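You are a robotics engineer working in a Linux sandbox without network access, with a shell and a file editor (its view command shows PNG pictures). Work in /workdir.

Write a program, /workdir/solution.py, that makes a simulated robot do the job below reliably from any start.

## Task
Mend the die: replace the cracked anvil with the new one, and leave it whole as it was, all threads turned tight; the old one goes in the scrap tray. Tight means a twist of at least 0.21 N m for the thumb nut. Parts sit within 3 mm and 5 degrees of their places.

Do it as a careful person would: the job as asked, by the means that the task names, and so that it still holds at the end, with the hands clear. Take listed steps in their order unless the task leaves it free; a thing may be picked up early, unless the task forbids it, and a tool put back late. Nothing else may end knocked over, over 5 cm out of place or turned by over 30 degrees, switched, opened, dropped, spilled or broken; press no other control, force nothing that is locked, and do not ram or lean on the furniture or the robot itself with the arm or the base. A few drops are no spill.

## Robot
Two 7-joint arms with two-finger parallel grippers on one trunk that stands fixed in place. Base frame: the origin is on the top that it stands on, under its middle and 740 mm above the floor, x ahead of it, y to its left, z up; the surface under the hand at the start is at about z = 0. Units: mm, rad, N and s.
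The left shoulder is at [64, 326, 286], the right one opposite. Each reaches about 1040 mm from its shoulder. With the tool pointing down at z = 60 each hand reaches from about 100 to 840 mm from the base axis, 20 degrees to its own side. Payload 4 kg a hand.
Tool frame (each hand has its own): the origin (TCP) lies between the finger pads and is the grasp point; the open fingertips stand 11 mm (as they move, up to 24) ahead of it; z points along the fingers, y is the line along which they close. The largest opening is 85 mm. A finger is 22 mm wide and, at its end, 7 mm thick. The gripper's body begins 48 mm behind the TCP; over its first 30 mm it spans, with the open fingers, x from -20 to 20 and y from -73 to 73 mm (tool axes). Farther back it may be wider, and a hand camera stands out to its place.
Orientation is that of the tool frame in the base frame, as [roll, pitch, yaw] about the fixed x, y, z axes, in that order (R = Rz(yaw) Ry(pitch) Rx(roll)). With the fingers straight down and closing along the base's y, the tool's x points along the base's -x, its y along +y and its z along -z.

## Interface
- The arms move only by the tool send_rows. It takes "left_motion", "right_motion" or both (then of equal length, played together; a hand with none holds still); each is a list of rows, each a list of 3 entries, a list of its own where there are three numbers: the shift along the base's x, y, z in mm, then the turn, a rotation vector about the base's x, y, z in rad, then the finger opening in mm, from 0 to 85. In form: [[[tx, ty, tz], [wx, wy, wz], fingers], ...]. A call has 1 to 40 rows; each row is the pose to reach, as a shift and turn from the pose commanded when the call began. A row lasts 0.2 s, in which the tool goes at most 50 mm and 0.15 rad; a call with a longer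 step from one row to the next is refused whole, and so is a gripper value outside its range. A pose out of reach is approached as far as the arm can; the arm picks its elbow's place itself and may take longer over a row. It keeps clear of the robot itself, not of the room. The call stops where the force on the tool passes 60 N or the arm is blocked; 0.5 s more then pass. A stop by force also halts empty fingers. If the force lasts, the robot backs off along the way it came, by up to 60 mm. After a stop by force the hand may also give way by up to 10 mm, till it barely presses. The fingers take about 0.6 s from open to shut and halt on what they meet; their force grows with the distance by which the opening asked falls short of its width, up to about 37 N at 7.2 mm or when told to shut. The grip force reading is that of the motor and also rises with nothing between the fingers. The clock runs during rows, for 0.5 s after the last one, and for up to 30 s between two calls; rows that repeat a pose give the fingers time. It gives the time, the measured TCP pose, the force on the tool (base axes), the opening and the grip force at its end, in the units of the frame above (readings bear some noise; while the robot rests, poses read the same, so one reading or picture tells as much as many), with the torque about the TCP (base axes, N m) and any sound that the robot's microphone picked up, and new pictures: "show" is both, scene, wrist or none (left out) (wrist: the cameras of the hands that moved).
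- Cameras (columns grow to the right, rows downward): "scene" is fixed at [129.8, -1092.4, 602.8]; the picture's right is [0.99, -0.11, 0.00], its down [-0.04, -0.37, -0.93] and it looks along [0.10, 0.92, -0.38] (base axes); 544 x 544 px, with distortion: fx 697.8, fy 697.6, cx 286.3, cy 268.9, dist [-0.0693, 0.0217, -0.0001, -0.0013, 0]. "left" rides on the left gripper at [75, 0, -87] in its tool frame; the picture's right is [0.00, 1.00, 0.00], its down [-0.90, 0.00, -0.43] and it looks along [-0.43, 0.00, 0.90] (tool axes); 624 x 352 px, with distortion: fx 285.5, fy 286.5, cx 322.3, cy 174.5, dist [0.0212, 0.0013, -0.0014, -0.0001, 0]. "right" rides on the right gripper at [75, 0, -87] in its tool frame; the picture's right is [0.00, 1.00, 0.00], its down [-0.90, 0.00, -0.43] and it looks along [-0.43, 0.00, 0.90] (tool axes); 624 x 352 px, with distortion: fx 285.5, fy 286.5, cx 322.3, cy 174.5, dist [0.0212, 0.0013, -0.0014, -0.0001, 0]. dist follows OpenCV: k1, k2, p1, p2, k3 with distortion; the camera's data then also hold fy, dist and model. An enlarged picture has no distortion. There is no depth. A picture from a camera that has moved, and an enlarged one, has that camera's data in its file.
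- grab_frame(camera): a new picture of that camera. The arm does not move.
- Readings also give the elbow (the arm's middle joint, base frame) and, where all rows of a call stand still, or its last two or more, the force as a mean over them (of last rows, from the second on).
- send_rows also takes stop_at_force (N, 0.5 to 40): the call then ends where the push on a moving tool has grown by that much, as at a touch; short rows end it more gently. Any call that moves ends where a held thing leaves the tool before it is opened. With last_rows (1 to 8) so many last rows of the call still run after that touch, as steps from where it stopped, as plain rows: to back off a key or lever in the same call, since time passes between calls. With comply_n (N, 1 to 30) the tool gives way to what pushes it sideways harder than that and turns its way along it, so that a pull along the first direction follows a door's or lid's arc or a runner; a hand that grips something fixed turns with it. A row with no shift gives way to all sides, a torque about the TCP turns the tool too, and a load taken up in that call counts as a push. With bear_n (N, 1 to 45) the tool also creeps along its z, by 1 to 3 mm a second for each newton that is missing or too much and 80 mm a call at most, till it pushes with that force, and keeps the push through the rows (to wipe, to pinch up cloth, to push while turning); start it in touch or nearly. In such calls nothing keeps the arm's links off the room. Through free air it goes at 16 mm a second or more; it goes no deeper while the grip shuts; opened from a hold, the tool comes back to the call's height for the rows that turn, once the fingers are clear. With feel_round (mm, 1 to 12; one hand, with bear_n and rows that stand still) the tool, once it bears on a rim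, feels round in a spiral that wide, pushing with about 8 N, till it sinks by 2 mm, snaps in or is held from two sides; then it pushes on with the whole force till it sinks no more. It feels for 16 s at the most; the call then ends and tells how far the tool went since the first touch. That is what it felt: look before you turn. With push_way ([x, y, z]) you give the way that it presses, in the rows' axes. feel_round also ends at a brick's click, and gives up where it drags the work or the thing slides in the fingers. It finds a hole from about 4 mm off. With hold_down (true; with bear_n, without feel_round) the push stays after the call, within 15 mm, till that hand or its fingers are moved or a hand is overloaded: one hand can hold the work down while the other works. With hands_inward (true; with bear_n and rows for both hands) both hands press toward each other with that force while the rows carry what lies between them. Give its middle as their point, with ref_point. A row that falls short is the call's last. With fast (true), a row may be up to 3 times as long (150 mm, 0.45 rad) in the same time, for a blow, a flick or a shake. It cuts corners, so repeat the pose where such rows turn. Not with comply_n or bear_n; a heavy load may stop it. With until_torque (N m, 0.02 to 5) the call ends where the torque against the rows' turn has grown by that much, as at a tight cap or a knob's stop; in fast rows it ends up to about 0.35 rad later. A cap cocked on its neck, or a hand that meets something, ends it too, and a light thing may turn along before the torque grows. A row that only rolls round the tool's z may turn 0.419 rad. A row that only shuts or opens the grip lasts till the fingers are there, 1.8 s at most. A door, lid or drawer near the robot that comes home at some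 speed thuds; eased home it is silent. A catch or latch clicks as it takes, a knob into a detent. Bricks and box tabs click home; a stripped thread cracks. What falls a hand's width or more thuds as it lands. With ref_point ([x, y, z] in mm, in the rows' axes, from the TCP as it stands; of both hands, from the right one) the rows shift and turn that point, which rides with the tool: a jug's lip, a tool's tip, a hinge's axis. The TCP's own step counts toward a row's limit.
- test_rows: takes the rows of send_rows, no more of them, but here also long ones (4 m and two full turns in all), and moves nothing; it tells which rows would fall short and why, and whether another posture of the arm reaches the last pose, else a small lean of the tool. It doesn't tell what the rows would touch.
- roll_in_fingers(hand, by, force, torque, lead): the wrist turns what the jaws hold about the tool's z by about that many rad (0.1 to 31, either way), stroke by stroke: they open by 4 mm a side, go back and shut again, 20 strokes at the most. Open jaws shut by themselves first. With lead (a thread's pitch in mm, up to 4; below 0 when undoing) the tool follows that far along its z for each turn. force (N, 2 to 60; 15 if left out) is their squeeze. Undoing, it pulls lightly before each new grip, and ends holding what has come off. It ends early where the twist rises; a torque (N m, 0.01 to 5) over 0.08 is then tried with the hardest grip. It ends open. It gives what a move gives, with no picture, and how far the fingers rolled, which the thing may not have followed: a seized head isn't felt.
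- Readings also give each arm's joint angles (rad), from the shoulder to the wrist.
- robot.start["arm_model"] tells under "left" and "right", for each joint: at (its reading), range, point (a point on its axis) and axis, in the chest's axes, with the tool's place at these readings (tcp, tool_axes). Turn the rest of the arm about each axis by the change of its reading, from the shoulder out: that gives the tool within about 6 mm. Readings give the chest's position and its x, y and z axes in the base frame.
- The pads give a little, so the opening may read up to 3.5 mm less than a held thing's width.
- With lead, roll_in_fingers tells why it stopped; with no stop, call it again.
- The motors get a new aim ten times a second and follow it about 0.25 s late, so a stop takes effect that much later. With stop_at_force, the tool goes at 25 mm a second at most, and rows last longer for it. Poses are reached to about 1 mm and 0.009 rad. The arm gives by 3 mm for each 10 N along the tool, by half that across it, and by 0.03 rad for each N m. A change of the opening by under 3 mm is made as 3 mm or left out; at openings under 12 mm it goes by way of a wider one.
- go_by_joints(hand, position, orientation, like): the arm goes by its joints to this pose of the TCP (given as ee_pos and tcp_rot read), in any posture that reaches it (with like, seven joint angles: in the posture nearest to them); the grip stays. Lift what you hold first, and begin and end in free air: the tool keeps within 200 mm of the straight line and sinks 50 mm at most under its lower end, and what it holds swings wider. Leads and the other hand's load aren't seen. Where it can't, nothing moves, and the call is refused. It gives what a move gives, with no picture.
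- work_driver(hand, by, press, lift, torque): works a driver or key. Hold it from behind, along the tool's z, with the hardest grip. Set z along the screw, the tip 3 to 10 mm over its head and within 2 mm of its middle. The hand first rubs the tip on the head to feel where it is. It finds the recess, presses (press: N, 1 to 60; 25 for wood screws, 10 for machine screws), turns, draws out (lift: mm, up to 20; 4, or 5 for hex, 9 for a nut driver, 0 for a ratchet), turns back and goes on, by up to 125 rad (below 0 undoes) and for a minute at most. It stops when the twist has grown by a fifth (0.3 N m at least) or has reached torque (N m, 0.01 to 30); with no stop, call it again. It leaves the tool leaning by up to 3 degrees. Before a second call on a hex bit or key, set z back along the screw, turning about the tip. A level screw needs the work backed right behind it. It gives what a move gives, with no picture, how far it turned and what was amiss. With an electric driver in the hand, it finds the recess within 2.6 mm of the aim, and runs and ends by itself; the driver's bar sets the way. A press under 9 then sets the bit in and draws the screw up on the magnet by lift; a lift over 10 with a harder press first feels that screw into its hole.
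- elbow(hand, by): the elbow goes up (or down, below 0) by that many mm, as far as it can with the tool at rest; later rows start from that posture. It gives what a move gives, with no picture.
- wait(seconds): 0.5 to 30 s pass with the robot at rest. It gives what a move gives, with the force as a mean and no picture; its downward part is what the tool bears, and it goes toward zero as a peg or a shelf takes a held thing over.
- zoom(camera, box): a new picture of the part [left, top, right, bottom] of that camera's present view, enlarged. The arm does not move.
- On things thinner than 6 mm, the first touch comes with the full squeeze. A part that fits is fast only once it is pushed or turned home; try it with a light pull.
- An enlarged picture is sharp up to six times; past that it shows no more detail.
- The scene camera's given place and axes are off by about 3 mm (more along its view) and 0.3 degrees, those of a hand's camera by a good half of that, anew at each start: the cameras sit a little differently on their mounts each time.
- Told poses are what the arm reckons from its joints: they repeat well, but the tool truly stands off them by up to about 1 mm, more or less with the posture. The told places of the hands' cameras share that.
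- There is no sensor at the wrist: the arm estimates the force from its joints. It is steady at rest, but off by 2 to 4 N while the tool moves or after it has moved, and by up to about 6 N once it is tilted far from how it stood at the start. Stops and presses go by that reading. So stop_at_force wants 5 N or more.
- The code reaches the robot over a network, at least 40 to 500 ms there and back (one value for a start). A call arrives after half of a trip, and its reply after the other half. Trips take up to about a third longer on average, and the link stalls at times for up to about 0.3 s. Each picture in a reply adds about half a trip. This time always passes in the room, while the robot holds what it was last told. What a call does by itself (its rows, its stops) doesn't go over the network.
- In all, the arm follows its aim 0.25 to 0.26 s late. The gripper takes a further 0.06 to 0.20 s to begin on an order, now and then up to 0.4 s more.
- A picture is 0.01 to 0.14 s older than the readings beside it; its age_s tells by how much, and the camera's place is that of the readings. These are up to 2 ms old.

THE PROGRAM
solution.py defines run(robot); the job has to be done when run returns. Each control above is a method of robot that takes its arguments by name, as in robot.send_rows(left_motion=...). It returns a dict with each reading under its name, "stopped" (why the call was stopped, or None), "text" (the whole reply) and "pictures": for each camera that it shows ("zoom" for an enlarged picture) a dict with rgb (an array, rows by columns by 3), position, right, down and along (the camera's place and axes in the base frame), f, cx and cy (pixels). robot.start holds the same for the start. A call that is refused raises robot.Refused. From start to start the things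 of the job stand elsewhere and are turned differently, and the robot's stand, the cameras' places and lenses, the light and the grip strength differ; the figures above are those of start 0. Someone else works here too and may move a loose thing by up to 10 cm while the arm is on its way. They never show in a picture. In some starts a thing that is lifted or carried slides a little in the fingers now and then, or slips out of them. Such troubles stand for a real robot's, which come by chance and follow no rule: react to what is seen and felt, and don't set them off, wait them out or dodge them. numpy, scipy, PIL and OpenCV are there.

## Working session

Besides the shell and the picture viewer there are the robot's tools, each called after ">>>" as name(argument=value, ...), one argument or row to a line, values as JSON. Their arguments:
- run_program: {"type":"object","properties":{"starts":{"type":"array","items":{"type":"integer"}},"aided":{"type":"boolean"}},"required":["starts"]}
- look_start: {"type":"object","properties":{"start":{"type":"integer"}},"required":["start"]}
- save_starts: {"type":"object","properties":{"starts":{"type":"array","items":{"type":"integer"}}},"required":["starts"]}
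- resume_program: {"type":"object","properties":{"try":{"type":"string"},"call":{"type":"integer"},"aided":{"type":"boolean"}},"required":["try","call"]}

Start 0 reads:
time_s: 0.0
left_ee_pos: [398.6, 228.0, 301.3]
left_tcp_rot: [-3.141, 0.002, 3.138]
left_ft_force: [0.1, 0.0, 0.1]
left_ft_torque: [-0.01, 0.01, 0.0]
left_finger_gap: 85.2
left_finger_force: 0.1
left_joint angles: [2.375, -0.724, 1.33, 1.772, 0.7, 1.576, 2.03]
left_elbow: [264.8, 513.1, 605.1]
right_ee_pos: [437.8, -140.2, 300.1]
right_tcp_rot: [-3.14, -0.002, 3.142]
right_ft_force: [0.0, 0.0, -0.1]
right_ft_torque: [0.0, 0.0, 0.0]
right_finger_gap: 85.2
right_finger_force: 0.1
right_joint angles: [-0.002, 0.36, -0.66, 1.522, 0.223, 1.339, 2.463]
right_elbow: [204.0, -337.0, 681.0]
chest position: [-0.0, 0.2, 285.7]
chest axes: [[1.0, -0.0004, 0.0], [0.0004, 1.0, 0.0], [0.0, 0.0, 1.0]]
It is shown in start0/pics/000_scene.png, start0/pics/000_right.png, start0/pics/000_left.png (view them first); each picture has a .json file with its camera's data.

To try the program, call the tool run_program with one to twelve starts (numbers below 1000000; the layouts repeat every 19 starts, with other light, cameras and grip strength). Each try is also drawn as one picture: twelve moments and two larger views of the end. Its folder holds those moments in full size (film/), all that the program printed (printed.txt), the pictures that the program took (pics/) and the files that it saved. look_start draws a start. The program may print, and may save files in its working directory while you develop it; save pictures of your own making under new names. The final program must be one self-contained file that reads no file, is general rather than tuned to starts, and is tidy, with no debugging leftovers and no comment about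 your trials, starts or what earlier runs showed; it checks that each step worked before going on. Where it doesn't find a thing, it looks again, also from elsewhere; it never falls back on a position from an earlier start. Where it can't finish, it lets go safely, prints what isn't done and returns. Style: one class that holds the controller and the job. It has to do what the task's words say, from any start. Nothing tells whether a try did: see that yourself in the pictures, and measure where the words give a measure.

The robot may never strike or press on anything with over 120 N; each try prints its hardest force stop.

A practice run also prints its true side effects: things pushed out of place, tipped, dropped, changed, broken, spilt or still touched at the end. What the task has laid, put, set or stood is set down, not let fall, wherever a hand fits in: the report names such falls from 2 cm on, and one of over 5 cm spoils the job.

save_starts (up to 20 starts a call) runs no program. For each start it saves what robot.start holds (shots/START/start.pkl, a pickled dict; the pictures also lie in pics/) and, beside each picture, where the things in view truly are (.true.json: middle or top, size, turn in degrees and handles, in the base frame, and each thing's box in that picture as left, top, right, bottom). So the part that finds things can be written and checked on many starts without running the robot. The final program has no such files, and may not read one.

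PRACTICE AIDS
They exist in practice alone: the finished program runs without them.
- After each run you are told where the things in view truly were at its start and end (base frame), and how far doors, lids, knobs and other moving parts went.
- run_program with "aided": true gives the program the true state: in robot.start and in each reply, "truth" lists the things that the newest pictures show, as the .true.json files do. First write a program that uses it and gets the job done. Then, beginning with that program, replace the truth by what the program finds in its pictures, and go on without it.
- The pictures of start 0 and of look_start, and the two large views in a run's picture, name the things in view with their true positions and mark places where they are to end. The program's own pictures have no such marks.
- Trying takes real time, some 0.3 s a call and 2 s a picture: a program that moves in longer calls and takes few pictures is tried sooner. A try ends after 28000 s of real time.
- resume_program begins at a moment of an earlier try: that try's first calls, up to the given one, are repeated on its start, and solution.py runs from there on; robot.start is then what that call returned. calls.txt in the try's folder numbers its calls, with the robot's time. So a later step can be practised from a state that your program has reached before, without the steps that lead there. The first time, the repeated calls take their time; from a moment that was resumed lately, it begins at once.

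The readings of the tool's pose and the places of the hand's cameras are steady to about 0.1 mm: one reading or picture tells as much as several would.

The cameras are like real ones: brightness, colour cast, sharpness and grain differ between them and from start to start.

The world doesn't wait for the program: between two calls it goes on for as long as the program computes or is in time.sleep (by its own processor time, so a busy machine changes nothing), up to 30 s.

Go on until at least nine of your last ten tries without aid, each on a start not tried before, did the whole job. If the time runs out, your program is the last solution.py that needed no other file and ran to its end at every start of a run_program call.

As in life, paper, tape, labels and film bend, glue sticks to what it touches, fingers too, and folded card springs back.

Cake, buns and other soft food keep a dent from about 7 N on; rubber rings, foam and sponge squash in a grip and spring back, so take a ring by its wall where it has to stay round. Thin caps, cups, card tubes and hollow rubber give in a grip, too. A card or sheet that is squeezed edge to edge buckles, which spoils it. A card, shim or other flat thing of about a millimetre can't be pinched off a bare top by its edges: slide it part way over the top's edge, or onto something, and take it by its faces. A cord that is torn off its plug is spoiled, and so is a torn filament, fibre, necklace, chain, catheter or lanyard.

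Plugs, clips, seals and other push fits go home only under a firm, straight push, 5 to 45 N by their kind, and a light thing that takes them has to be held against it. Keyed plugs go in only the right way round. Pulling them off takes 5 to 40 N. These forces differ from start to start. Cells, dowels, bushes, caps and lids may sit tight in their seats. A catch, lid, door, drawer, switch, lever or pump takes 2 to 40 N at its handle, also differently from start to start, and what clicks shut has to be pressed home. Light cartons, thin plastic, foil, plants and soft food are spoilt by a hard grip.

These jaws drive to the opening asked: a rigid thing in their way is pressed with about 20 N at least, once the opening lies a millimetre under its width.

```bash
cd /workdir; ls -laR . | head -50; cat start0/pics/*.json; nproc; free -g; python3 -c "import cv2, scipy, numpy; print(cv2.__version__, scipy.__version__, numpy.__version__)"
```

```text
.:
total 16
drwxr-xr-x  4 agent agent 4096 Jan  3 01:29 .
drwxr-xr-x 22 root  root  4096 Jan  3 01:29 ..
drwxr-xr-x  2 agent agent 4096 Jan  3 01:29 pics
drwxr-xr-x  3 agent agent 4096 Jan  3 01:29 start0

./pics:
total 8
drwxr-xr-x 2 agent agent 4096 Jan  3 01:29 .
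drwxr-xr-x 4 agent agent 4096 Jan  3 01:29 ..

./start0:
total 12
drwxr-xr-x 3 agent agent 4096 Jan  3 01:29 .
drwxr-xr-x 4 agent agent 4096 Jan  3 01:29 ..
drwxr-xr-x 2 agent agent 4096 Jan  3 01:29 pics

./start0/pics:
total 948
drwxr-xr-x 2 agent agent   4096 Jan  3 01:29 .
drwxr-xr-x 3 agent agent   4096 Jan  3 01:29 ..
-rw-r--r-- 1 agent agent    270 Jan  1  1970 000_left.json
-rw-r--r-- 1 agent agent 274132 Jan  1  1970 000_left.png
-rw-r--r-- 1 agent agent    272 Jan  1  1970 000_right.json
-rw-r--r-- 1 agent agent 265025 Jan  1  1970 000_right.png
-rw-r--r-- 1 agent agent    276 Jan  1  1970 000_scene.json
-rw-r--r-- 1 agent agent 406280 Jan  1  1970 000_scene.png
{"position": [323.3, 228.2, 388.6], "right": [0.003, 1.0, 0.0018], "down": [0.9021, -0.0034, 0.4313], "along": [0.4313, 0.0004, -0.9021], "f": 285.5, "cx": 322.3, "cy": 174.5, "fy": 286.5, "dist": [0.0212, 0.0013, -0.0014, -0.0001, 0], "model": "radial", "age_s": 0.043}{"position": [363.4, -139.9, 388.2], "right": [-0.0009, 1.0, 0.0004], "down": [0.9031, 0.0007, 0.4295], "along": [0.4295, 0.0007, -0.9031], "f": 285.5, "cx": 322.3, "cy": 174.5, "fy": 286.5, "dist": [0.0212, 0.0013, -0.0014, -0.0001, 0], "model": "radial", "age_s": 0.021}{"position": [129.8, -1092.4, 602.8], "right": [0.9938, -0.1109, 0.0], "down": [-0.0416, -0.373, -0.9269], "along": [0.1028, 0.9212, -0.3753], "f": 697.8, "cx": 286.3, "cy": 268.9, "fy": 697.6, "dist": [-0.0693, 0.0217, -0.0001, -0.0013, 0], "model": "radial", "age_s": 0.034}2
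               total        used        free      shared  buff/cache   available
Mem:               3           0           3           0           0           3
Swap:              0           0           0
4.12.0 1.16.1 2.3.5
```

View /workdir/start0/pics/000_scene.png

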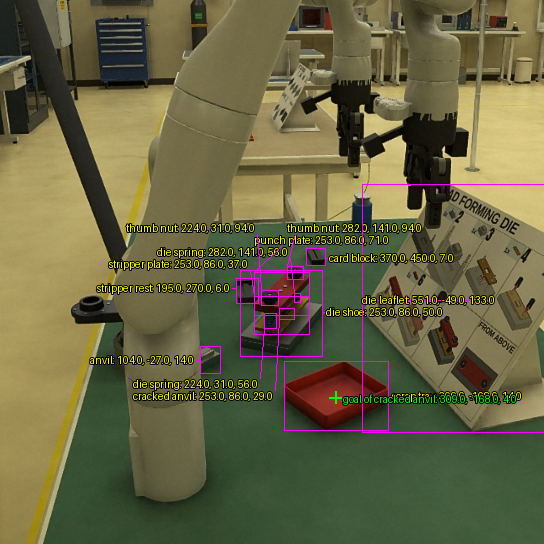

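View /workdir/start0/pics/000_right.png

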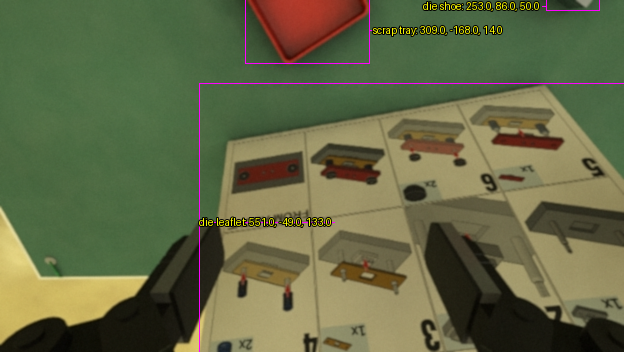

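View /workdir/start0/pics/000_left.png

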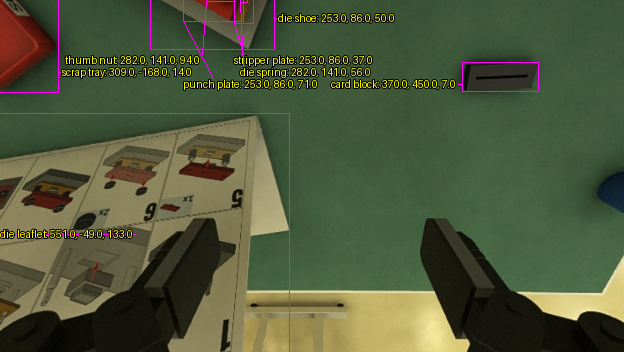

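>>> save_starts(
  starts=[0,1,2,3,4,5,6,7,8,9,10,11,12,13,14,15,16,17,18],
)

```text
shots/0: start.pkl, pics/000_scene.true.json, pics/000_right.true.json, pics/000_left.true.json
shots/1: start.pkl, pics/000_scene.true.json, pics/000_right.true.json, pics/000_left.true.json
shots/2: start.pkl, pics/000_scene.true.json, pics/000_right.true.json, pics/000_left.true.json
shots/3: start.pkl, pics/000_scene.true.json, pics/000_right.true.json, pics/000_left.true.json
shots/4: start.pkl, pics/000_scene.true.json, pics/000_right.true.json, pics/000_left.true.json
shots/5: start.pkl, pics/000_scene.true.json, pics/000_right.true.json, pics/000_left.true.json
shots/6: start.pkl, pics/000_scene.true.json, pics/000_right.true.json, pics/000_left.true.json
shots/7: start.pkl, pics/000_scene.true.json, pics/000_right.true.json, pics/000_left.true.json
shots/8: start.pkl, pics/000_scene.true.json, pics/000_right.true.json, pics/000_left.true.json
shots/9: start.pkl, pics/000_scene.true.json, pics/000_right.true.json, pics/000_left.true.json
shots/10: start.pkl, pics/000_scene.true.json, pics/000_right.true.json, pics/000_left.true.json
shots/11: start.pkl, pics/000_scene.true.json, pics/000_right.true.json, pics/000_left.true.json
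shots/12: start.pkl, pics/000_scene.true.json, pics/000_right.true.json, pics/000_left.true.json
shots/13: start.pkl, pics/000_scene.true.json, pics/000_right.true.json, pics/000_left.true.json
shots/14: start.pkl, pics/000_scene.true.json, pics/000_right.true.json, pics/000_left.true.json
shots/15: start.pkl, pics/000_scene.true.json, pics/000_right.true.json, pics/000_left.true.json
shots/16: start.pkl, pics/000_scene.true.json, pics/000_right.true.json, pics/000_left.true.json
shots/17: start.pkl, pics/000_scene.true.json, pics/000_right.true.json, pics/000_left.true.json
shots/18: start.pkl, pics/000_scene.true.json, pics/000_right.true.json, pics/000_left.true.json
```

```bash
cd /workdir; ls shots/0 shots/0/pics; cat shots/0/pics/000_scene.true.json; echo; python3 -c "
import pickle
s=pickle.load(open('shots/0/start.pkl','rb'))
for k,v in s.items():
    if k=='pictures':
        for c,p in v.items(): print(c,{a:(b if a!='rgb' else b.shape) for a,b in p.items()})
    else: print(k,':',v)
"
```

```text
shots/0:
pics
start.pkl

shots/0/pics:
000_left.json
000_left.png
000_left.true.json
000_right.json
000_right.png
000_right.true.json
000_scene.json
000_scene.png
000_scene.true.json
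{"time_s": 0.0, "things": [{"name": "die shoe", "centre": [253.0, 86.0, 50.0], "size": [180.0, 96.0, 100.0], "yaw": -118.0, "tilt": 0, "foot_top_z": [0.0, 101.0], "box": [240, 270, 322, 356]}, {"name": "anvil", "centre": [104.0, -27.0, 14.0], "size": [46.0, 34.0, 27.0], "yaw": 45.0, "tilt": 0, "foot_top_z": [0.0, 27.0], "box": [200, 346, 220, 373]}, {"name": "stripper plate", "centre": [253.0, 86.0, 37.0], "size": [156.0, 50.0, 6.0], "yaw": -118.0, "tilt": 0, "foot_top_z": [34.0, 40.0], "box": [254, 296, 309, 334]}, {"name": "die spring", "centre": [282.0, 141.0, 56.0], "size": [22.0, 21.0, 32.0], "yaw": -118.0, "tilt": 0, "foot_top_z": [40.0, 72.0], "box": [294, 293, 300, 302]}, {"name": "die spring", "centre": [224.0, 31.0, 56.0], "size": [22.0, 21.0, 32.0], "yaw": -118.0, "tilt": 0, "foot_top_z": [40.0, 72.0], "box": [264, 313, 276, 328]}, {"name": "punch plate", "centre": [253.0, 86.0, 71.0], "size": [156.0, 50.0, 30.0], "yaw": -118.0, "tilt": 0, "foot_top_z": [56.0, 86.0], "box": [254, 272, 309, 315]}, {"name": "thumb nut", "centre": [282.0, 141.0, 94.0], "size": [30.0, 29.0, 16.0], "yaw": -118.0, "tilt": 0, "foot_top_z": [86.0, 102.0], "box": [287, 266, 303, 279]}, {"name": "thumb nut", "centre": [224.0, 31.0, 94.0], "size": [30.0, 29.0, 16.0], "yaw": -118.0, "tilt": 0, "foot_top_z": [86.0, 102.0], "box": [261, 290, 278, 305]}, {"name": "cracked anvil", "centre": [253.0, 86.0, 29.0], "size": [46.0, 34.0, 27.0], "yaw": -118.0, "tilt": 0, "foot_top_z": [16.0, 43.0], "box": [279, 308, 294, 319]}, {"name": "scrap tray inside", "top": [309.0, -168.0, 4.0], "size": [116.0, 96.0], "yaw": -150.0}, {"name": "die leaflet", "centre": [551.0, -49.0, 133.0], "size": [420.0, 193.0, 265.0], "yaw": -80.0, "tilt": 0, "foot_top_z": [0.0, 265.0], "box": [362, 184, 574, 432]}, {"name":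 "scrap tray", "centre": [309.0, -168.0, 14.0], "size": [130.0, 110.0, 28.0], "yaw": -150.0, "tilt": 0, "foot_top_z": [0.0, 28.0], "box": [284, 361, 388, 430]}, {"name": "stripper rest", "centre": [195.0, 270.0, 6.0], "size": [100.0, 42.0, 12.0], "yaw": -90.0, "tilt": 0, "foot_top_z": [0.0, 12.0], "box": [236, 278, 258, 303]}, {"name": "card block", "centre": [370.0, 450.0, 7.0], "size": [30.0, 80.0, 14.0], "yaw": -178.0, "tilt": 0, "foot_top_z": [0.0, 14.0], "box": [306, 248, 325, 265]}]}
stopped : None
text : time_s: 0.0
left_ee_pos: [398.6, 228.0, 301.3]
left_tcp_rot: [-3.141, 0.002, 3.138]
left_ft_force: [0.1, 0.0, 0.1]
left_ft_torque: [-0.01, 0.01, 0.0]
left_finger_gap: 85.2
left_finger_force: 0.1
left_joint angles: [2.375, -0.724, 1.33, 1.772, 0.7, 1.576, 2.03]
left_elbow: [264.8, 513.1, 605.1]
right_ee_pos: [437.8, -140.2, 300.1]
right_tcp_rot: [-3.14, -0.002, 3.142]
right_ft_force: [0.0, 0.0, -0.1]
right_ft_torque: [0.0, 0.0, 0.0]
right_finger_gap: 85.2
right_finger_force: 0.1
right_joint angles: [-0.002, 0.36, -0.66, 1.522, 0.223, 1.339, 2.463]
right_elbow: [204.0, -337.0, 681.0]
chest position: [-0.0, 0.2, 285.7]
chest axes: [[1.0, -0.0004, 0.0], [0.0004, 1.0, 0.0], [0.0, 0.0, 1.0]]
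time_s : 0.0
left_ee_pos : [398.6, 228.0, 301.3]
left_tcp_rot : [-3.141, 0.002, 3.138]
left_ft_force : [0.1, 0.0, 0.1]
left_ft_torque : [-0.01, 0.01, 0.0]
left_finger_gap : 85.2
left_finger_force : 0.1
left_joint angles : [2.375, -0.724, 1.33, 1.772, 0.7, 1.576, 2.03]
left_elbow : [264.8, 513.1, 605.1]
right_ee_pos : [437.8, -140.2, 300.1]
right_tcp_rot : [-3.14, -0.002, 3.142]
right_ft_force : [0.0, 0.0, -0.1]
right_ft_torque : [0.0, 0.0, 0.0]
right_finger_gap : 85.2
right_finger_force : 0.1
right_joint angles : [-0.002, 0.36, -0.66, 1.522, 0.223, 1.339, 2.463]
right_elbow : [204.0, -337.0, 681.0]
chest position : [-0.0, 0.2, 285.7]
chest axes : [[1.0, -0.0004, 0.0], [0.0004, 1.0, 0.0], [0.0, 0.0, 1.0]]
scene {'position': array([  129.8, -1092.4,   602.8]), 'right': array([ 0.9938, -0.1109,  0.    ]), 'down': array([-0.0416, -0.373 , -0.9269]), 'along': array([ 0.1028,  0.9212, -0.3753]), 'f': 697.8, 'cx': 286.3, 'cy': 268.9, 'fy': 697.6, 'dist': array([-0.0693,  0.0217, -0.0001, -0.0013,  0.    ]), 'model': 'radial', 'age_s': 0.034, 'rgb': (544, 544, 3)}
right {'position': array([ 363.4, -139.9,  388.2]), 'right': array([-9.e-04,  1.e+00,  4.e-04]), 'down': array([9.031e-01, 7.000e-04, 4.295e-01]), 'along': array([ 4.295e-01,  7.000e-04, -9.031e-01]), 'f': 285.5, 'cx': 322.3, 'cy': 174.5, 'fy': 286.5, 'dist': array([ 0.0212,  0.0013, -0.0014, -0.0001,  0.    ]), 'model': 'radial', 'age_s': 0.021, 'rgb': (352, 624, 3)}
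left {'position': array([323.3, 228.2, 388.6]), 'right': array([0.003 , 1.    , 0.0018]), 'down': array([ 0.9021, -0.0034,  0.4313]), 'along': array([ 4.313e-01,  4.000e-04, -9.021e-01]), 'f': 285.5, 'cx': 322.3, 'cy': 174.5, 'fy': 286.5, 'dist': array([ 0.0212,  0.0013, -0.0014, -0.0001,  0.    ]), 'model': 'radial', 'age_s': 0.043, 'rgb': (352, 624, 3)}
arm_model : {'left': {'at': [2.37469, -0.72449, 1.33046, 1.77116, 0.70058, 1.57586, 2.02964], 'range': [[-3.05433, 3.05433], [-2.19911, 2.19911], [-3.05433, 3.05433], [0.03491, 2.53073], [-3.05433, 3.05433], [-2.04204, 2.04204], [-3.05433, 3.05433]], 'point': [[60.0, 330.0, -128.3], [63.7, 326.1, 0.0], [168.6, 418.3, 157.6], [264.6, 512.9, 319.2], [351.8, 323.6, 324.5], [398.2, 228.4, 325.0], [398.3, 228.3, 157.6]], 'axis': [[0.0, 0.0, -1.0], [0.6939, -0.7201, 0.0], [0.4772, 0.4599, 0.7488], [0.6889, 0.3333, -0.6437], [0.4397, -0.8981, 0.0055], [0.8981, 0.4397, 0.0012], [0.0013, 0.0002, -1.0]], 'slides': [False, False, False, False, False, False, False], 'tcp': [398.5, 228.4, 15.5], 'tool_axes': [[-1.0, 0.0036, -0.0013], [0.0036, 1.0, 0.0002], [0.0013, 0.0002, -1.0]]}, 'right': {'at': [-0.00192, 0.35884, -0.65939, 1.5221, 0.22323, 1.33884, 2.46353], 'range': [[-3.05433, 3.05433], [-2.19911, 2.19911], [-3.05433, 3.05433], [0.03491, 2.53073], [-3.05433, 3.05433], [-2.04204, 2.04204], [-3.05433, 3.05433]], 'point': [[60.0, -330.0, -128.3], [60.0, -335.4, 0.0], [133.9, -341.9, 197.0], [204.1, -337.0, 395.4], [358.3, -204.7, 348.5], [438.4, -139.9, 323.9], [438.1, -140.0, 156.5]], 'axis': [[0.0, 0.0, 1.0], [0.0019, 1.0, 0.0], [-0.3512, 0.0007, -0.9363], [-0.5721, 0.7915, 0.2151], [-0.7574, -0.6105, 0.2316], [-0.6276, 0.7786, -0.0002], [0.0013, 0.0012, 1.0]], 'slides': [False, False, False, False, False, False, False], 'tcp':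 [437.9, -140.1, 14.4], 'tool_axes': [[-1.0, -0.0003, 0.0013], [-0.0003, 1.0, -0.0012], [-0.0013, -0.0012, -1.0]]}}
```

```bash
cd /workdir; python3 -c "
import json,pickle,numpy as np
for s in range(19):
    T={}
    for c in ['scene','left','right']:
        for t in json.load(open(f'shots/{s}/pics/000_{c}.true.json'))['things']:
            p=t.get('centre',t.get('top'))
            T[(t['name'],tuple(p))]=(t['size'],t['yaw'],T.get((t['name'],tuple(p)),(0,0,''))[2]+c[0])
    st=pickle.load(open(f'shots/{s}/start.pkl','rb'))
    print('---',s,st['left_ee_pos'],st['right_ee_pos'],st['pictures']['scene']['position'],st['pictures']['scene']['along'],st['pictures']['scene']['f'],st['pictures']['left']['f'],st['pictures']['left']['rgb'].shape, st['chest position'])
    for k,v in T.items():
        if s>0 and k[0] in('die spring','scrap tray inside'):continue
        print('  ',k[0],[int(x) for x in k[1]],[int(x) for x in v[0]],int(v[1]),v[2])
" | head -150
```

```text
--- 0 [398.6, 228.0, 301.3] [437.8, -140.2, 300.1] [  129.8 -1092.4   602.8] [ 0.1028  0.9212 -0.3753] 697.8 285.5 (352, 624, 3) [-0.0, 0.2, 285.7]
   die shoe [253, 86, 50] [180, 96, 100] -118 slr
   anvil [104, -27, 14] [46, 34, 27] 45 slr
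   stripper plate [253, 86, 37] [156, 50, 6] -118 slr
   die spring [282, 141, 56] [22, 21, 32] -118 slr
   die spring [224, 31, 56] [22, 21, 32] -118 slr
   punch plate [253, 86, 71] [156, 50, 30] -118 slr
   thumb nut [282, 141, 94] [30, 29, 16] -118 slr
   thumb nut [224, 31, 94] [30, 29, 16] -118 slr
   cracked anvil [253, 86, 29] [46, 34, 27] -118 slr
   scrap tray inside [309, -168, 4] [116, 96] -150 slr
   die leaflet [551, -49, 133] [420, 193, 265] -80 slr
   scrap tray [309, -168, 14] [130, 110, 28] -150 slr
   stripper rest [195, 270, 6] [100, 42, 12] -90 slr
   card block [370, 450, 7] [30, 80, 14] -178 slr
--- 1 [441.0, 130.1, 290.7] [434.7, -148.6, 344.6] [1170.  -453.1  338.4] [-0.736   0.6499 -0.1896] 574.2 285.5 (352, 624, 3) [0.0, 0.1, 285.8]
   die shoe [540, -41, 50] [180, 96, 100] 67 slr
   anvil [527, -180, 14] [46, 34, 27] -8 slr
   stripper plate [540, -41, 37] [156, 50, 6] 67 slr
   punch plate [540, -41, 71] [156, 50, 30] 67 slr
   thumb nut [516, -98, 94] [30, 29, 16] 67 slr
   thumb nut [564, 17, 94] [30, 29, 16] 67 slr
   cracked anvil [540, -41, 29] [46, 34, 27] 67 slr
   scrap tray [558, 151, 14] [130, 110, 28] 91 slr
   die leaflet [209, -13, 133] [420, 193, 265] 106 slr
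   stripper rest [505, -270, 6] [100, 42, 12] 90 slr
--- 2 [370.5, 66.7, 375.0] [474.4, -265.3, 302.0] [-522.6  359.7  514.8] [ 0.7285 -0.5749 -0.3726] 552.8 285.5 (352, 624, 3) [0.1, -0.1, 285.8]
   die shoe [282, -17, 50] [180, 96, 100] -128 slr
   anvil [294, -207, 14] [46, 34, 27] 60 slr
   stripper plate [282, -17, 37] [156, 50, 6] -128 slr
   punch plate [282, -17, 71] [156, 50, 30] -128 slr
   thumb nut [320, 32, 94] [30, 29, 16] -128 slr
   thumb nut [243, -65, 94] [30, 29, 16] -128 slr
   cracked anvil [282, -17, 29] [46, 34, 27] -128 slr
   die leaflet [572, -82, 133] [420, 193, 265] -79 slr
   stripper rest [195, 170, 6] [100, 42, 12] -90 slr
--- 3 [404.7, 217.4, 345.2] [497.7, -218.6, 303.2] [-565.2 -813.1  657.7] [ 0.5985  0.6809 -0.4221] 697.8 285.5 (352, 624, 3) [0.0, 0.1, 286.1]
   die shoe [243, 51, 50] [180, 96, 100] -80 slr
   stripper plate [243, 51, 37] [156, 50, 6] -80 slr
   punch plate [243, 51, 71] [156, 50, 30] -80 slr
   thumb nut [231, 112, 94] [30, 29, 16] -80 slr
   thumb nut [254, -10, 94] [30, 29, 16] -80 slr
   cracked anvil [243, 51, 29] [46, 34, 27] -80 slr
   die leaflet [526, 149, 133] [420, 193, 265] -93 slr
   stripper rest [145, 320, 6] [100, 42, 12] -90 slr
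   card block [320, 500, 7] [30, 80, 14] -178 slr
--- 4 [355.3, 461.2, 387.4] [375.1, 35.7, 260.1] [-462.  1136.6  446.4] [ 0.5399 -0.8193 -0.1931] 657.4 285.5 (352, 624, 3) [-0.1, -0.0, 285.8]
   die shoe [238, 201, 50] [180, 96, 100] -74 slr
   anvil [133, 12, 14] [46, 34, 27] 116 slr
   stripper plate [238, 201, 37] [156, 50, 6] -74 slr
   punch plate [238, 201, 71] [156, 50, 30] -74 slr
   thumb nut [222, 261, 94] [30, 29, 16] -74 slr
   thumb nut [255, 141, 94] [30, 29, 16] -74 slr
   cracked anvil [238, 201, 29] [46, 34, 27] -74 slr
   die leaflet [516, 95, 133] [420, 193, 265] -76 slr
   scrap tray [160, -118, 14] [130, 110, 28] -57 slr
   card block [370, 550, 7] [30, 80, 14] -178 slr
   stripper rest [195, 370, 6] [100, 42, 12] -90 slr
--- 5 [389.4, 592.5, 346.1] [374.8, 27.0, 344.4] [-1107.8   738.   1180.4] [ 0.7569 -0.3437 -0.5558] 687.7 285.5 (352, 624, 3) [-0.1, 0.1, 285.8]
   die shoe [152, 132, 50] [180, 96, 100] -72 slr
   anvil [293, -3, 14] [46, 34, 27] -131 slr
   stripper plate [152, 132, 37] [156, 50, 6] -72 slr
   punch plate [152, 132, 71] [156, 50, 30] -72 slr
   thumb nut [133, 190, 94] [30, 29, 16] -72 slr
   thumb nut [172, 73, 94] [30, 29, 16] -72 slr
   cracked anvil [152, 132, 29] [46, 34, 27] -72 slr
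   die leaflet [502, 76, 133] [420, 193, 265] -70 slr
   card block [370, 550, 7] [30, 80, 14] -178 slr
   alcohol dispenser [530, 770, 46] [54, 54, 92] 176 slr
--- 6 [476.9, 261.5, 355.7] [366.7, -84.2, 332.9] [1128.9  445.   505.3] [-0.816  -0.4233 -0.3936] 467.9 285.5 (352, 624, 3) [0.1, 0.1, 285.9]
   die shoe [583, 89, 50] [180, 96, 100] 139 slr
   anvil [439, -55, 14] [46, 34, 27] 63 slr
   stripper plate [583, 89, 37] [156, 50, 6] 139 slr
   punch plate [583, 89, 71] [156, 50, 30] 139 slr
   thumb nut [630, 48, 94] [30, 29, 16] 139 slr
   thumb nut [537, 130, 94] [30, 29, 16] 139 slr
   cracked anvil [583, 89, 29] [46, 34, 27] 139 slr
   die leaflet [550, -286, 133] [420, 193, 265] -169 slr
   scrap tray [263, 153, 14] [130, 110, 28] -148 slr
--- 7 [424.9, 174.7, 353.5] [492.5, -230.1, 300.0] [1017.2 -546.2  470.6] [-0.5613  0.7599 -0.328 ] 522.7 285.5 (352, 624, 3) [0.1, 0.1, 285.9]
   die shoe [475, -58, 50] [180, 96, 100] 87 slr
   anvil [449, 92, 14] [46, 34, 27] 178 slr
   stripper plate [475, -58, 37] [156, 50, 6] 87 slr
   punch plate [475, -58, 71] [156, 50, 30] 87 slr
   thumb nut [471, -119, 94] [30, 29, 16] 87 slr
   thumb nut [478, 4, 94] [30, 29, 16] 87 slr
   cracked anvil [475, -58, 29] [46, 34, 27] 87 slr
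   stripper rest [505, -220, 6] [100, 42, 12] 90 slr
   die leaflet [234, 40, 133] [420, 193, 265] 80 slr
   scrap tray [556, 335, 14] [130, 110, 28] 80 slr
--- 8 [324.7, 190.0, 386.5] [373.5, -44.8, 292.9] [1450.5 -576.6  618.7] [-0.7458  0.5788 -0.3298] 697.8 285.5 (352, 624, 3) [0.0, 0.0, 285.7]
   die shoe [601, 117, 50] [180, 96, 100] 101 slr
   anvil [401, -83, 14] [46, 34, 27] -114 slr
   stripper plate [601, 117, 37] [156, 50, 6] 101 slr
   punch plate [601, 117, 71] [156, 50, 30] 101 slr
   thumb nut [614, 56, 94] [30, 29, 16] 101 slr
   thumb nut [589, 177, 94] [30, 29, 16] 101 slr
   cracked anvil [601, 117, 29] [46, 34, 27] 101 slr
   die leaflet [190, 51, 133] [420, 193, 265] 97 slr
   scrap tray [439, 166, 14] [130, 110, 28] -27 slr
   stripper rest [505, -220, 6] [100, 42, 12] 90 slr
--- 9 [484.1, 363.7, 287.6] [442.5, -126.3, 318.5] [-745.8 -495.1  485.1] [ 0.8379  0.4718 -0.2743] 697.8 285.5 (352, 624, 3) [-0.0, 0.1, 285.7]
   die shoe [311, 91, 50] [180, 96, 100] -69 slr
   anvil [162, -1, 14] [46, 34, 27] -56 slr
   stripper plate [311, 91, 37] [156, 50, 6] -69 slr
   punch plate [311, 91, 71] [156, 50, 30] -69 slr
   thumb nut [289, 149, 94] [30, 29, 16] -69 slr
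   thumb nut [333, 33, 94] [30, 29, 16] -69 slr
   cracked anvil [311, 91, 29] [46, 34, 27] -69 slr
   card block [370, 450, 7] [30, 80, 14] -178 slr
   die leaflet [581, 42, 133] [420, 193, 265] -108 slr
   scrap tray [235, -175, 14] [130, 110, 28] 41 slr
   alcohol dispenser [530, 670, 46] [54, 54, 92] 176 slr
   stripper rest [195, 270, 6] [100, 42, 12] -90 slr
--- 10 [440.8, 318.1, 286.9] [368.8, -75.4, 353.1] [-802.9 -672.5  404.1] [ 0.7759  0.5977 -0.2018] 697.8 285.5 (352, 624, 3) [-0.0, 0.3, 285.7]
   die shoe [228, 95, 50] [180, 96, 100] -81 slr
   anvil [91, 11, 14] [46, 34, 27] 18 slr
   stripper plate [228, 95, 37] [156, 50, 6] -81 slr
   punch plate [228, 95, 71] [156, 50, 30] -81 slr
   thumb nut [218, 156, 94] [30, 29, 16] -81 slr
   thumb nut [238, 34, 94] [30, 29, 16] -81 slr
   cracked anvil [228, 95, 29] [46, 34, 27] -81 slr
   die leaflet [499, 122, 133] [420, 193, 265] -99 slr
   card block [320, 500, 7] [30, 80, 14] -178 slr
   stripper rest [145, 320, 6] [100, 42, 12] -90 slr
   scrap tray [106, -159, 14] [130, 110, 28] 67 slr
--- 11 [503.6, 361.4, 292.7] [371.7, -57.3, 314.3] [-422.6  146.1  433.5] [ 0.9342 -0.0492 -0.3534] 606.6 285.5 (352, 624, 3) [0.2, -0.0, 285.8]
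   die shoe [510, 95, 50] [180, 96, 100] -101 slr
   anvil [392, 80, 14] [46, 34, 27] -43 slr
   stripper plate [510, 95, 37] [156, 50, 6] -101 slr
   punch plate [510, 95, 71] [156, 50, 30] -101 slr
   thumb nut [521, 156, 94] [30, 29, 16] -101 slr
   thumb nut [498, 34, 94] [30, 29, 16] -101 slr
   cracked anvil [510, 95, 29] [46, 34, 27] -101 slr
   die leaflet [570, -222, 133] [420, 193, 265] -170 slr
   scrap tray [179, 121, 14] [130, 110, 28] 140 slr
   stripper rest [670, 105, 6] [100, 42, 12] -180 slr
--- 12 [459.1, -23.0, 390.5] [436.6, -403.3, 384.7] [ 817.  -840.1  441. ] [-0.4089  0.8676 -0.2828] 697.8 285.5 (352, 624, 3) [-0.0, -0.1, 285.8]
   die shoe [418, -200, 50] [180, 96, 100] 49 slr
   anvil [650, -34, 14] [46, 34, 27] 15 slr
   stripper plate [418, -200, 37] [156, 50, 6] 49 slr
   punch plate [418, -200, 71] [156, 50, 30] 49 slr
   thumb nut [377, -247, 94] [30, 29, 16] 49 slr
   thumb nut [459, -154, 94] [30, 29, 16] 49 slr
   cracked anvil [418, -200, 29] [46, 34, 27] 49 slr
   stripper rest [455, -370, 6] [100, 42, 12] 90 slr
   scrap tray [385, 28, 14] [130, 110, 28] 57 slr
   die leaflet [177, -52, 133] [420, 193, 265] 86 slr
--- 13 [542.6, 34.5, 296.9] [401.1, -366.8, 305.8] [-145.2 -148.2  470.2] [ 0.938  -0.0407 -0.3441] 408.5 285.5 (352, 624, 3) [0.0, -0.1, 285.6]
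   die shoe [608, -235, 50] [180, 96, 100] 76 slr
```

```bash
cd /workdir; python3 -c "
from PIL import Image
for k in range(2):
    W=Image.new('RGB',(544*4,544*3))
    for i in range(12):
        s=k*12+i
        if s>18:break
        W.paste(Image.open(f'shots/{s}/pics/000_scene.png'),((i%4)*544,(i//4)*544))
    W.save(f'/tmp/m{k}.png')
"
```

```text
(no output)
```

View /tmp/m0.png

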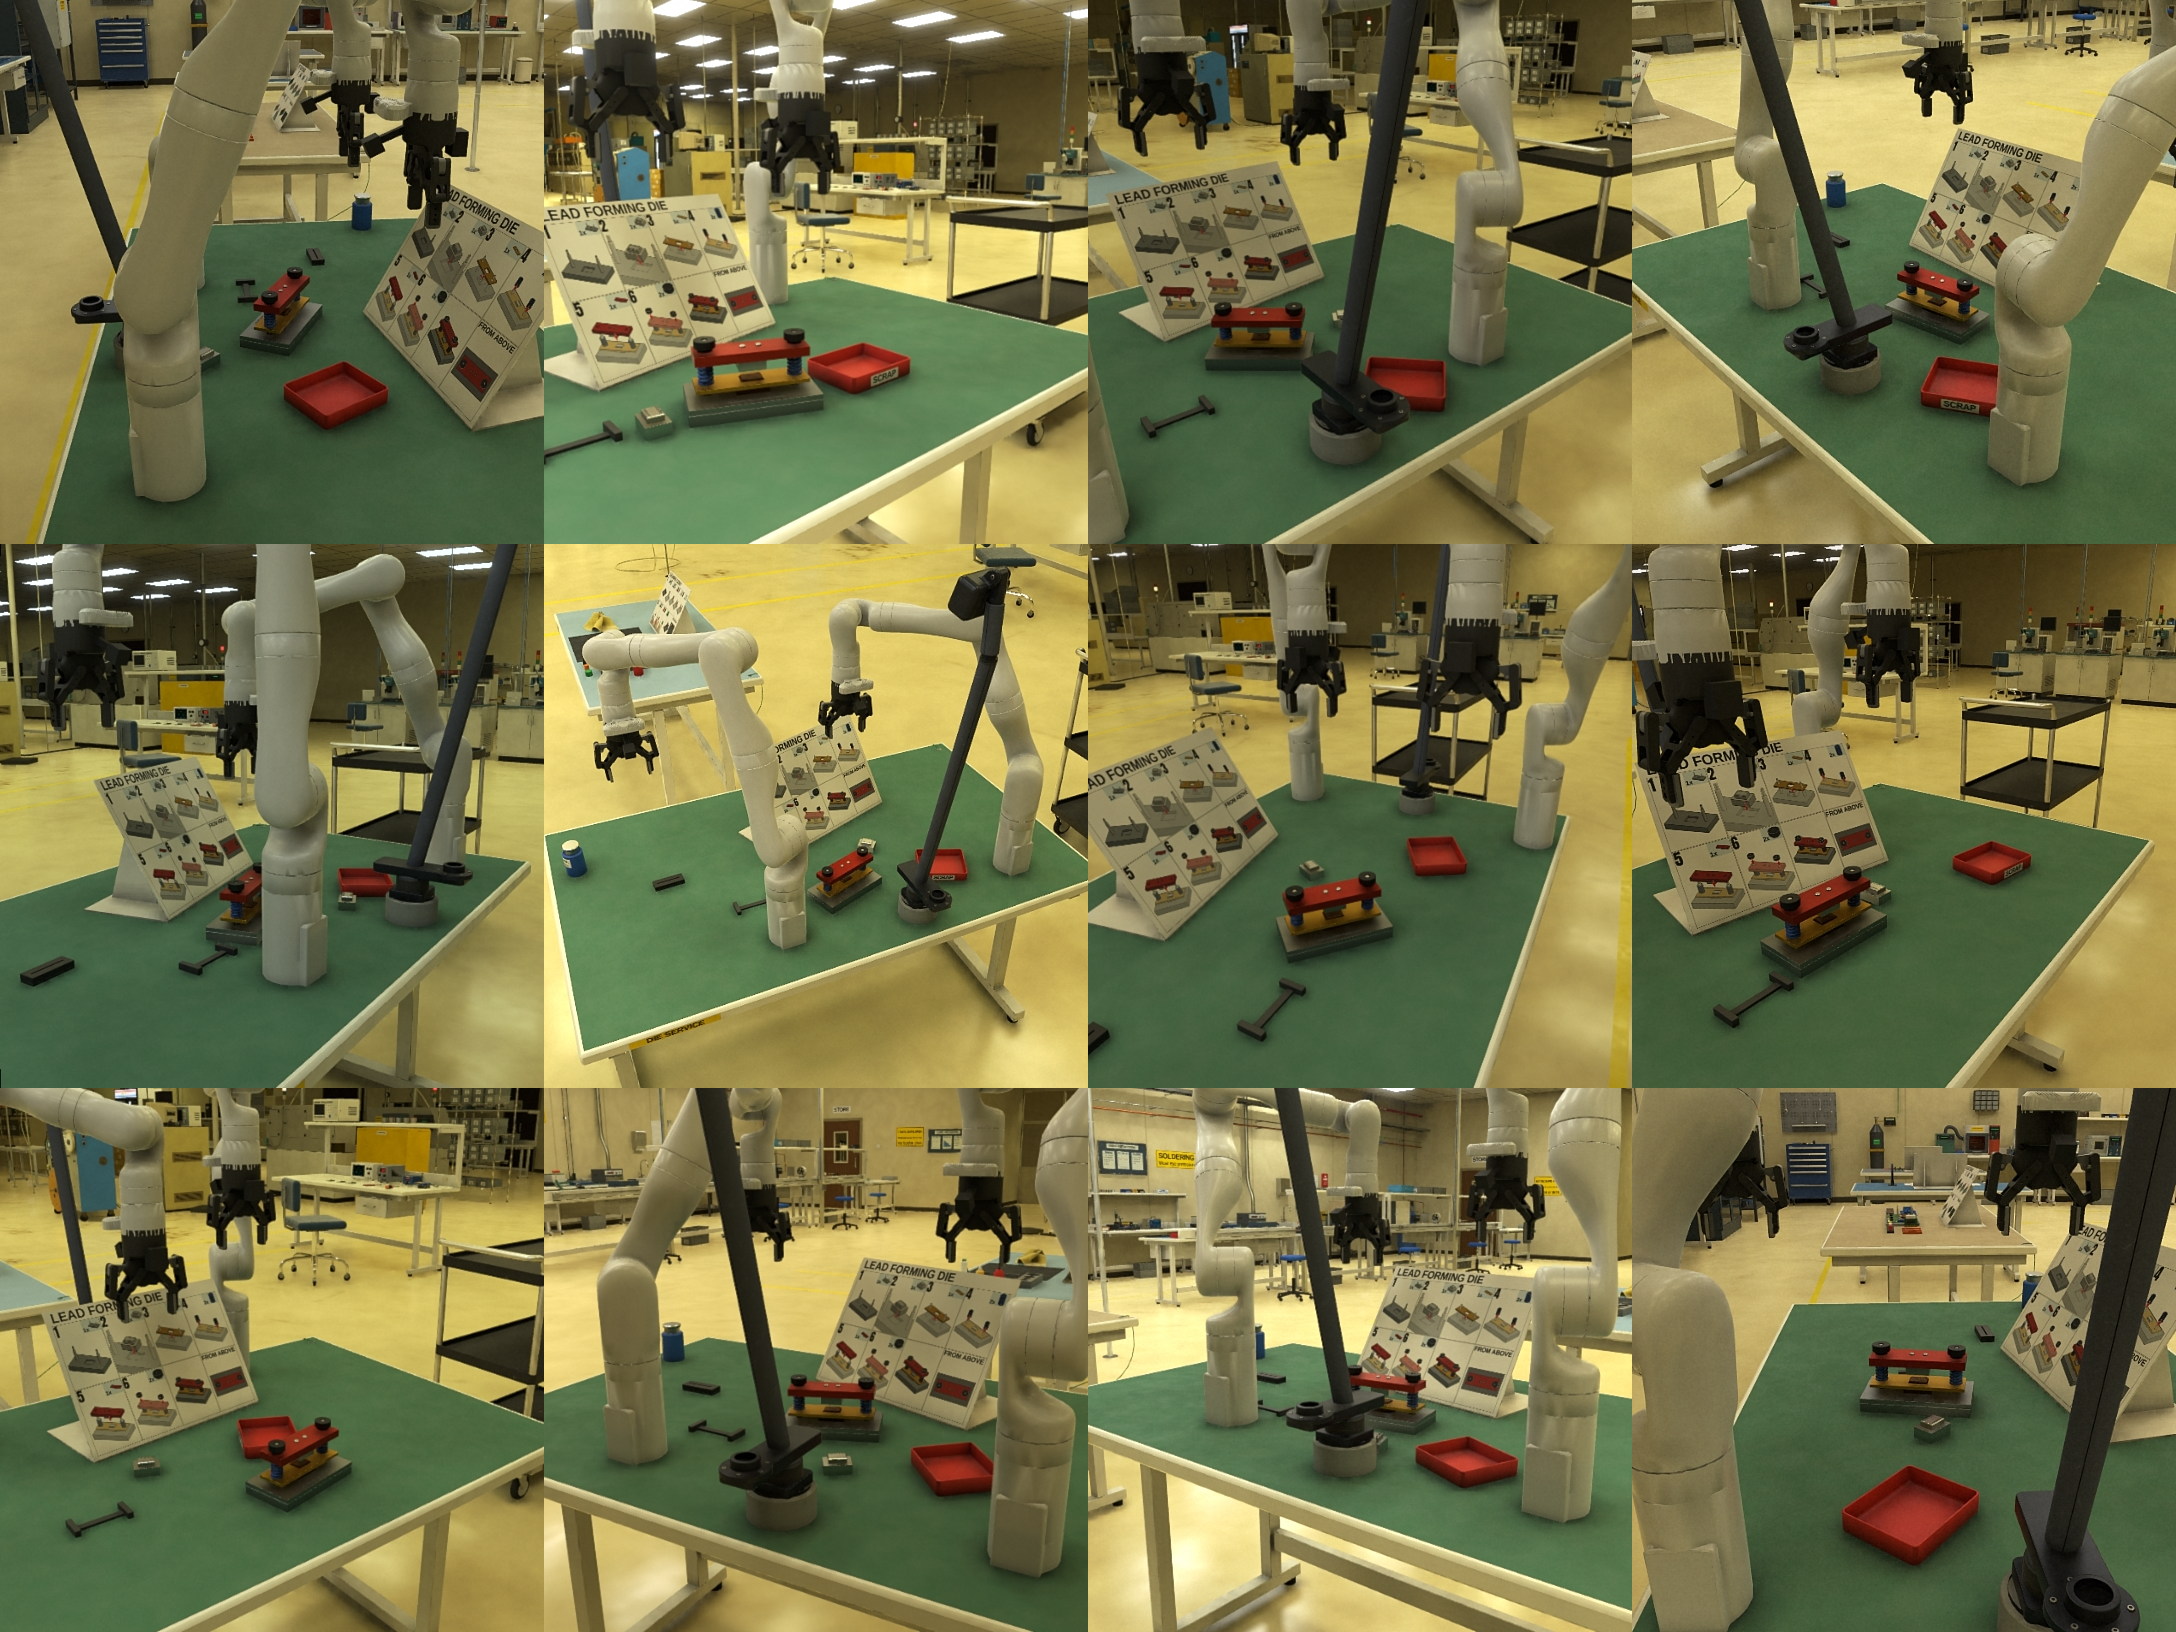

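```bash
cd /workdir; python3 -c "
import json,pickle,numpy as np
for s in range(13,19):
    T={}
    for c in ['scene','left','right']:
        for t in json.load(open(f'shots/{s}/pics/000_{c}.true.json'))['things']:
            p=t.get('centre',t.get('top'))
            T[(t['name'],tuple(p))]=(t['size'],t['yaw'])
    st=pickle.load(open(f'shots/{s}/start.pkl','rb'))
    print('---',s,st['left_ee_pos'],st['right_ee_pos'],st['pictures']['scene']['position'],st['pictures']['scene']['f'])
    for k,v in T.items():
        if k[0] in('die spring','scrap tray inside','stripper plate','punch plate','thumb nut'):continue
        print('  ',k[0],[int(x) for x in k[1]],[int(x) for x in v[0]],int(v[1]))
for s in range(19):
    st=pickle.load(open(f'shots/{s}/start.pkl','rb'))
    print(s,st['left_joint angles'],st['right_joint angles'],st['left_tcp_rot'],st['right_tcp_rot'])
"
cat > solution.py <<'E'
import numpy as np
def run(robot):
    print([k for k in dir(robot) if not k.startswith('_')])
    r=robot.zoom(camera='scene', box=[0,190,240,400])
    print(r['text']); print({k:{a:(b if a!='rgb' else b.shape) for a,b in p.items()} for k,p in r['pictures'].items()})
    for box in ([0,210,90,300],[60,205,150,295],[120,200,210,290],[20,290,110,380],[90,275,180,365],[150,260,240,350],[130,310,290,440],[80,390,140,450],[0,410,90,470]):
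        r=robot.zoom(camera='scene', box=box)
E
```

```text
--- 13 [542.6, 34.5, 296.9] [401.1, -366.8, 305.8] [-145.2 -148.2  470.2] 408.5
   die shoe [608, -235, 50] [180, 96, 100] 76
   anvil [789, -113, 14] [46, 34, 27] 178
   cracked anvil [608, -235, 29] [46, 34, 27] 76
   die leaflet [650, 235, 133] [420, 193, 265] -11
   stripper rest [430, -105, 6] [100, 42, 12] 0
   card block [250, 70, 7] [30, 80, 14] -88
--- 14 [441.2, 129.9, 341.0] [414.9, -198.8, 366.5] [1091.2  271.2  502.3] 560.0
   die shoe [295, -59, 50] [180, 96, 100] 93
   anvil [463, -196, 14] [46, 34, 27] 131
   cracked anvil [295, -59, 29] [46, 34, 27] 93
   die leaflet [223, 183, 133] [420, 193, 265] 46
   scrap tray [538, 31, 14] [130, 110, 28] 29
   stripper rest [166, -265, 6] [100, 42, 12] 45
--- 15 [464.9, 280.9, 287.4] [498.8, -215.2, 306.6] [1056.   768.9  322.7] 631.5
   die shoe [558, -17, 50] [180, 96, 100] 107
   anvil [422, 169, 14] [46, 34, 27] -119
   cracked anvil [558, -17, 29] [46, 34, 27] 107
   scrap tray [560, 286, 14] [130, 110, 28] 98
   stripper rest [505, -220, 6] [100, 42, 12] 90
   die leaflet [292, -96, 133] [420, 193, 265] 89
   card block [330, -400, 7] [30, 80, 14] 2
--- 16 [367.0, 83.2, 382.4] [355.8, -290.5, 379.2] [-179.3 -170.1  366.6] 456.0
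   die shoe [572, -116, 50] [180, 96, 100] -71
   anvil [728, -190, 14] [46, 34, 27] -66
   cracked anvil [572, -116, 29] [46, 34, 27] -71
   card block [250, 70, 7] [30, 80, 14] -88
   die leaflet [603, 225, 133] [420, 193, 265] -19
   stripper rest [430, -105, 6] [100, 42, 12] 0
--- 17 [431.2, 160.9, 356.7] [356.2, -121.6, 385.7] [1245.4 -630.7  436.7] 610.3
   die shoe [632, 7, 50] [180, 96, 100] 24
   anvil [712, -249, 14] [46, 34, 27] 135
   cracked anvil [632, 7, 29] [46, 34, 27] 24
   stripper rest [430, -105, 6] [100, 42, 12] 0
   die leaflet [705, 251, 133] [420, 193, 265] 3
   card block [250, 70, 7] [30, 80, 14] -88
--- 18 [358.9, 112.9, 378.9] [406.5, -215.2, 373.4] [1214.4  847.1  569. ] 697.8
   die shoe [418, -82, 50] [180, 96, 100] 125
   anvil [627, -48, 14] [46, 34, 27] -54
   cracked anvil [418, -82, 29] [46, 34, 27] 125
   die leaflet [203, -34, 133] [420, 193, 265] 88
   stripper rest [505, -270, 6] [100, 42, 12] 90
   scrap tray [546, 138, 14] [130, 110, 28] 88
   card block [330, -450, 7] [30, 80, 14] 2
0 [2.375, -0.724, 1.33, 1.772, 0.7, 1.576, 2.03] [-0.002, 0.36, -0.66, 1.522, 0.223, 1.339, 2.463] [-3.141, 0.002, 3.138] [-3.14, -0.002, 3.142]
1 [0.024, 0.38, -0.654, 1.524, 0.236, 1.316, 2.435] [-0.054, 0.325, -0.71, 1.428, 0.209, 1.464, 2.492] [3.142, 0.0, -3.14] [3.14, 0.0, -3.14]
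2 [0.063, 0.342, -0.93, 1.365, 0.272, 1.566, 2.176] [-0.618, 0.571, -1.283, 1.522, 0.548, 1.459, 2.459] [-3.14, 0.002, -3.142] [3.141, 0.0, 3.14]
3 [-0.049, 0.147, -0.426, 1.592, 0.063, 1.417, 2.761] [-0.347, 0.518, -0.981, 1.415, 0.429, 1.431, 2.512] [3.14, 0.0, 3.14] [-3.141, 0.002, 3.14]
4 [-0.23, 0.016, 0.197, 1.587, -0.002, 1.539, -2.712] [0.855, 0.45, -0.002, 1.428, 0.0, 1.264, 2.281] [-3.142, 0.0, 3.139] [-3.141, 0.0, 3.138]
5 [-0.52, 0.262, 0.211, 1.429, -0.054, 1.457, -2.41] [0.85, 0.394, 0.009, 1.241, -0.005, 1.504, 2.299] [-3.141, -0.002, 3.14] [3.138, 0.0, 3.14]
6 [-0.55, 0.475, -1.162, 1.37, 0.435, 1.569, 2.571] [0.456, 0.213, -0.272, 1.543, 0.058, 1.393, 2.41] [3.141, 0.002, -3.14] [3.141, 0.0, -3.14]
7 [-0.002, 0.243, -0.525, 1.466, 0.12, 1.468, 2.62] [-0.412, 0.527, -1.045, 1.449, 0.456, 1.426, 2.501] [-3.142, -0.002, 3.14] [3.142, 0.0, -3.141]
8 [0.473, -0.035, -0.009, 1.639, 0.0, 1.538, 2.66] [0.623, 0.3, -0.152, 1.552, 0.047, 1.293, 2.36] [3.142, 0.0, 3.142] [-3.142, 0.0, 3.142]
9 [0.731, 0.506, 1.272, 1.592, -0.489, 1.408, -2.553] [0.033, 0.374, -0.665, 1.443, 0.23, 1.403, 2.438] [-3.141, 0.0, 3.139] [-3.141, 0.0, 3.14]
10 [-0.874, 0.576, -1.438, 1.672, 0.578, 1.414, 2.498] [0.457, 0.225, -0.298, 1.464, 0.068, 1.463, 2.386] [-3.141, 0.0, -3.138] [-3.14, 0.002, 3.142]
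11 [0.553, 0.436, 0.949, 1.511, -0.358, 1.375, -2.721] [0.572, 0.267, -0.19, 1.527, 0.051, 1.351, 2.374] [3.14, 0.002, -3.14] [-3.141, 0.0, 3.142]
12 [0.635, 0.571, -0.201, 0.819, 0.11, 1.759, 2.358] [0.648, 0.241, 1.108, 1.452, -0.215, 1.578, -2.695] [-3.142, 0.0, -3.142] [3.141, 0.0, -3.142]
13 [0.4, 0.667, -0.328, 0.972, 0.201, 1.531, 2.471] [1.932, -0.686, 1.321, 1.787, 0.661, 1.557, 2.45] [3.142, 0.0, -3.142] [-3.141, 0.0, 3.14]
14 [0.096, 0.337, -0.557, 1.395, 0.176, 1.459, 2.492] [-0.387, 0.271, -0.976, 1.477, 0.223, 1.511, 2.557] [3.142, 0.002, -3.14] [3.14, 0.002, -3.142]
15 [-0.394, 0.339, -0.7, 1.6, 0.223, 1.285, 2.8] [-0.346, 0.529, -1.0, 1.401, 0.442, 1.447, 2.498] [-3.141, 0.0, 3.141] [3.14, 0.0, 3.141]
16 [0.483, 0.202, -0.243, 1.396, 0.047, 1.55, 2.419] [1.941, -0.527, 1.145, 1.688, 0.473, 1.677, 2.342] [-3.14, -0.001, -3.141] [3.138, -0.003, 3.14]
17 [-0.019, 0.278, -0.604, 1.424, 0.159, 1.485, 2.56] [0.279, 0.133, -0.387, 1.475, 0.051, 1.543, 2.477] [3.141, 0.003, 3.142] [-3.142, 0.0, -3.141]
18 [0.284, 0.152, -0.407, 1.475, 0.061, 1.524, 2.452] [-0.618, 0.342, -1.304, 1.489, 0.33, 1.559, 2.468] [-3.14, 0.002, 3.14] [3.141, 0.002, 3.142]
```

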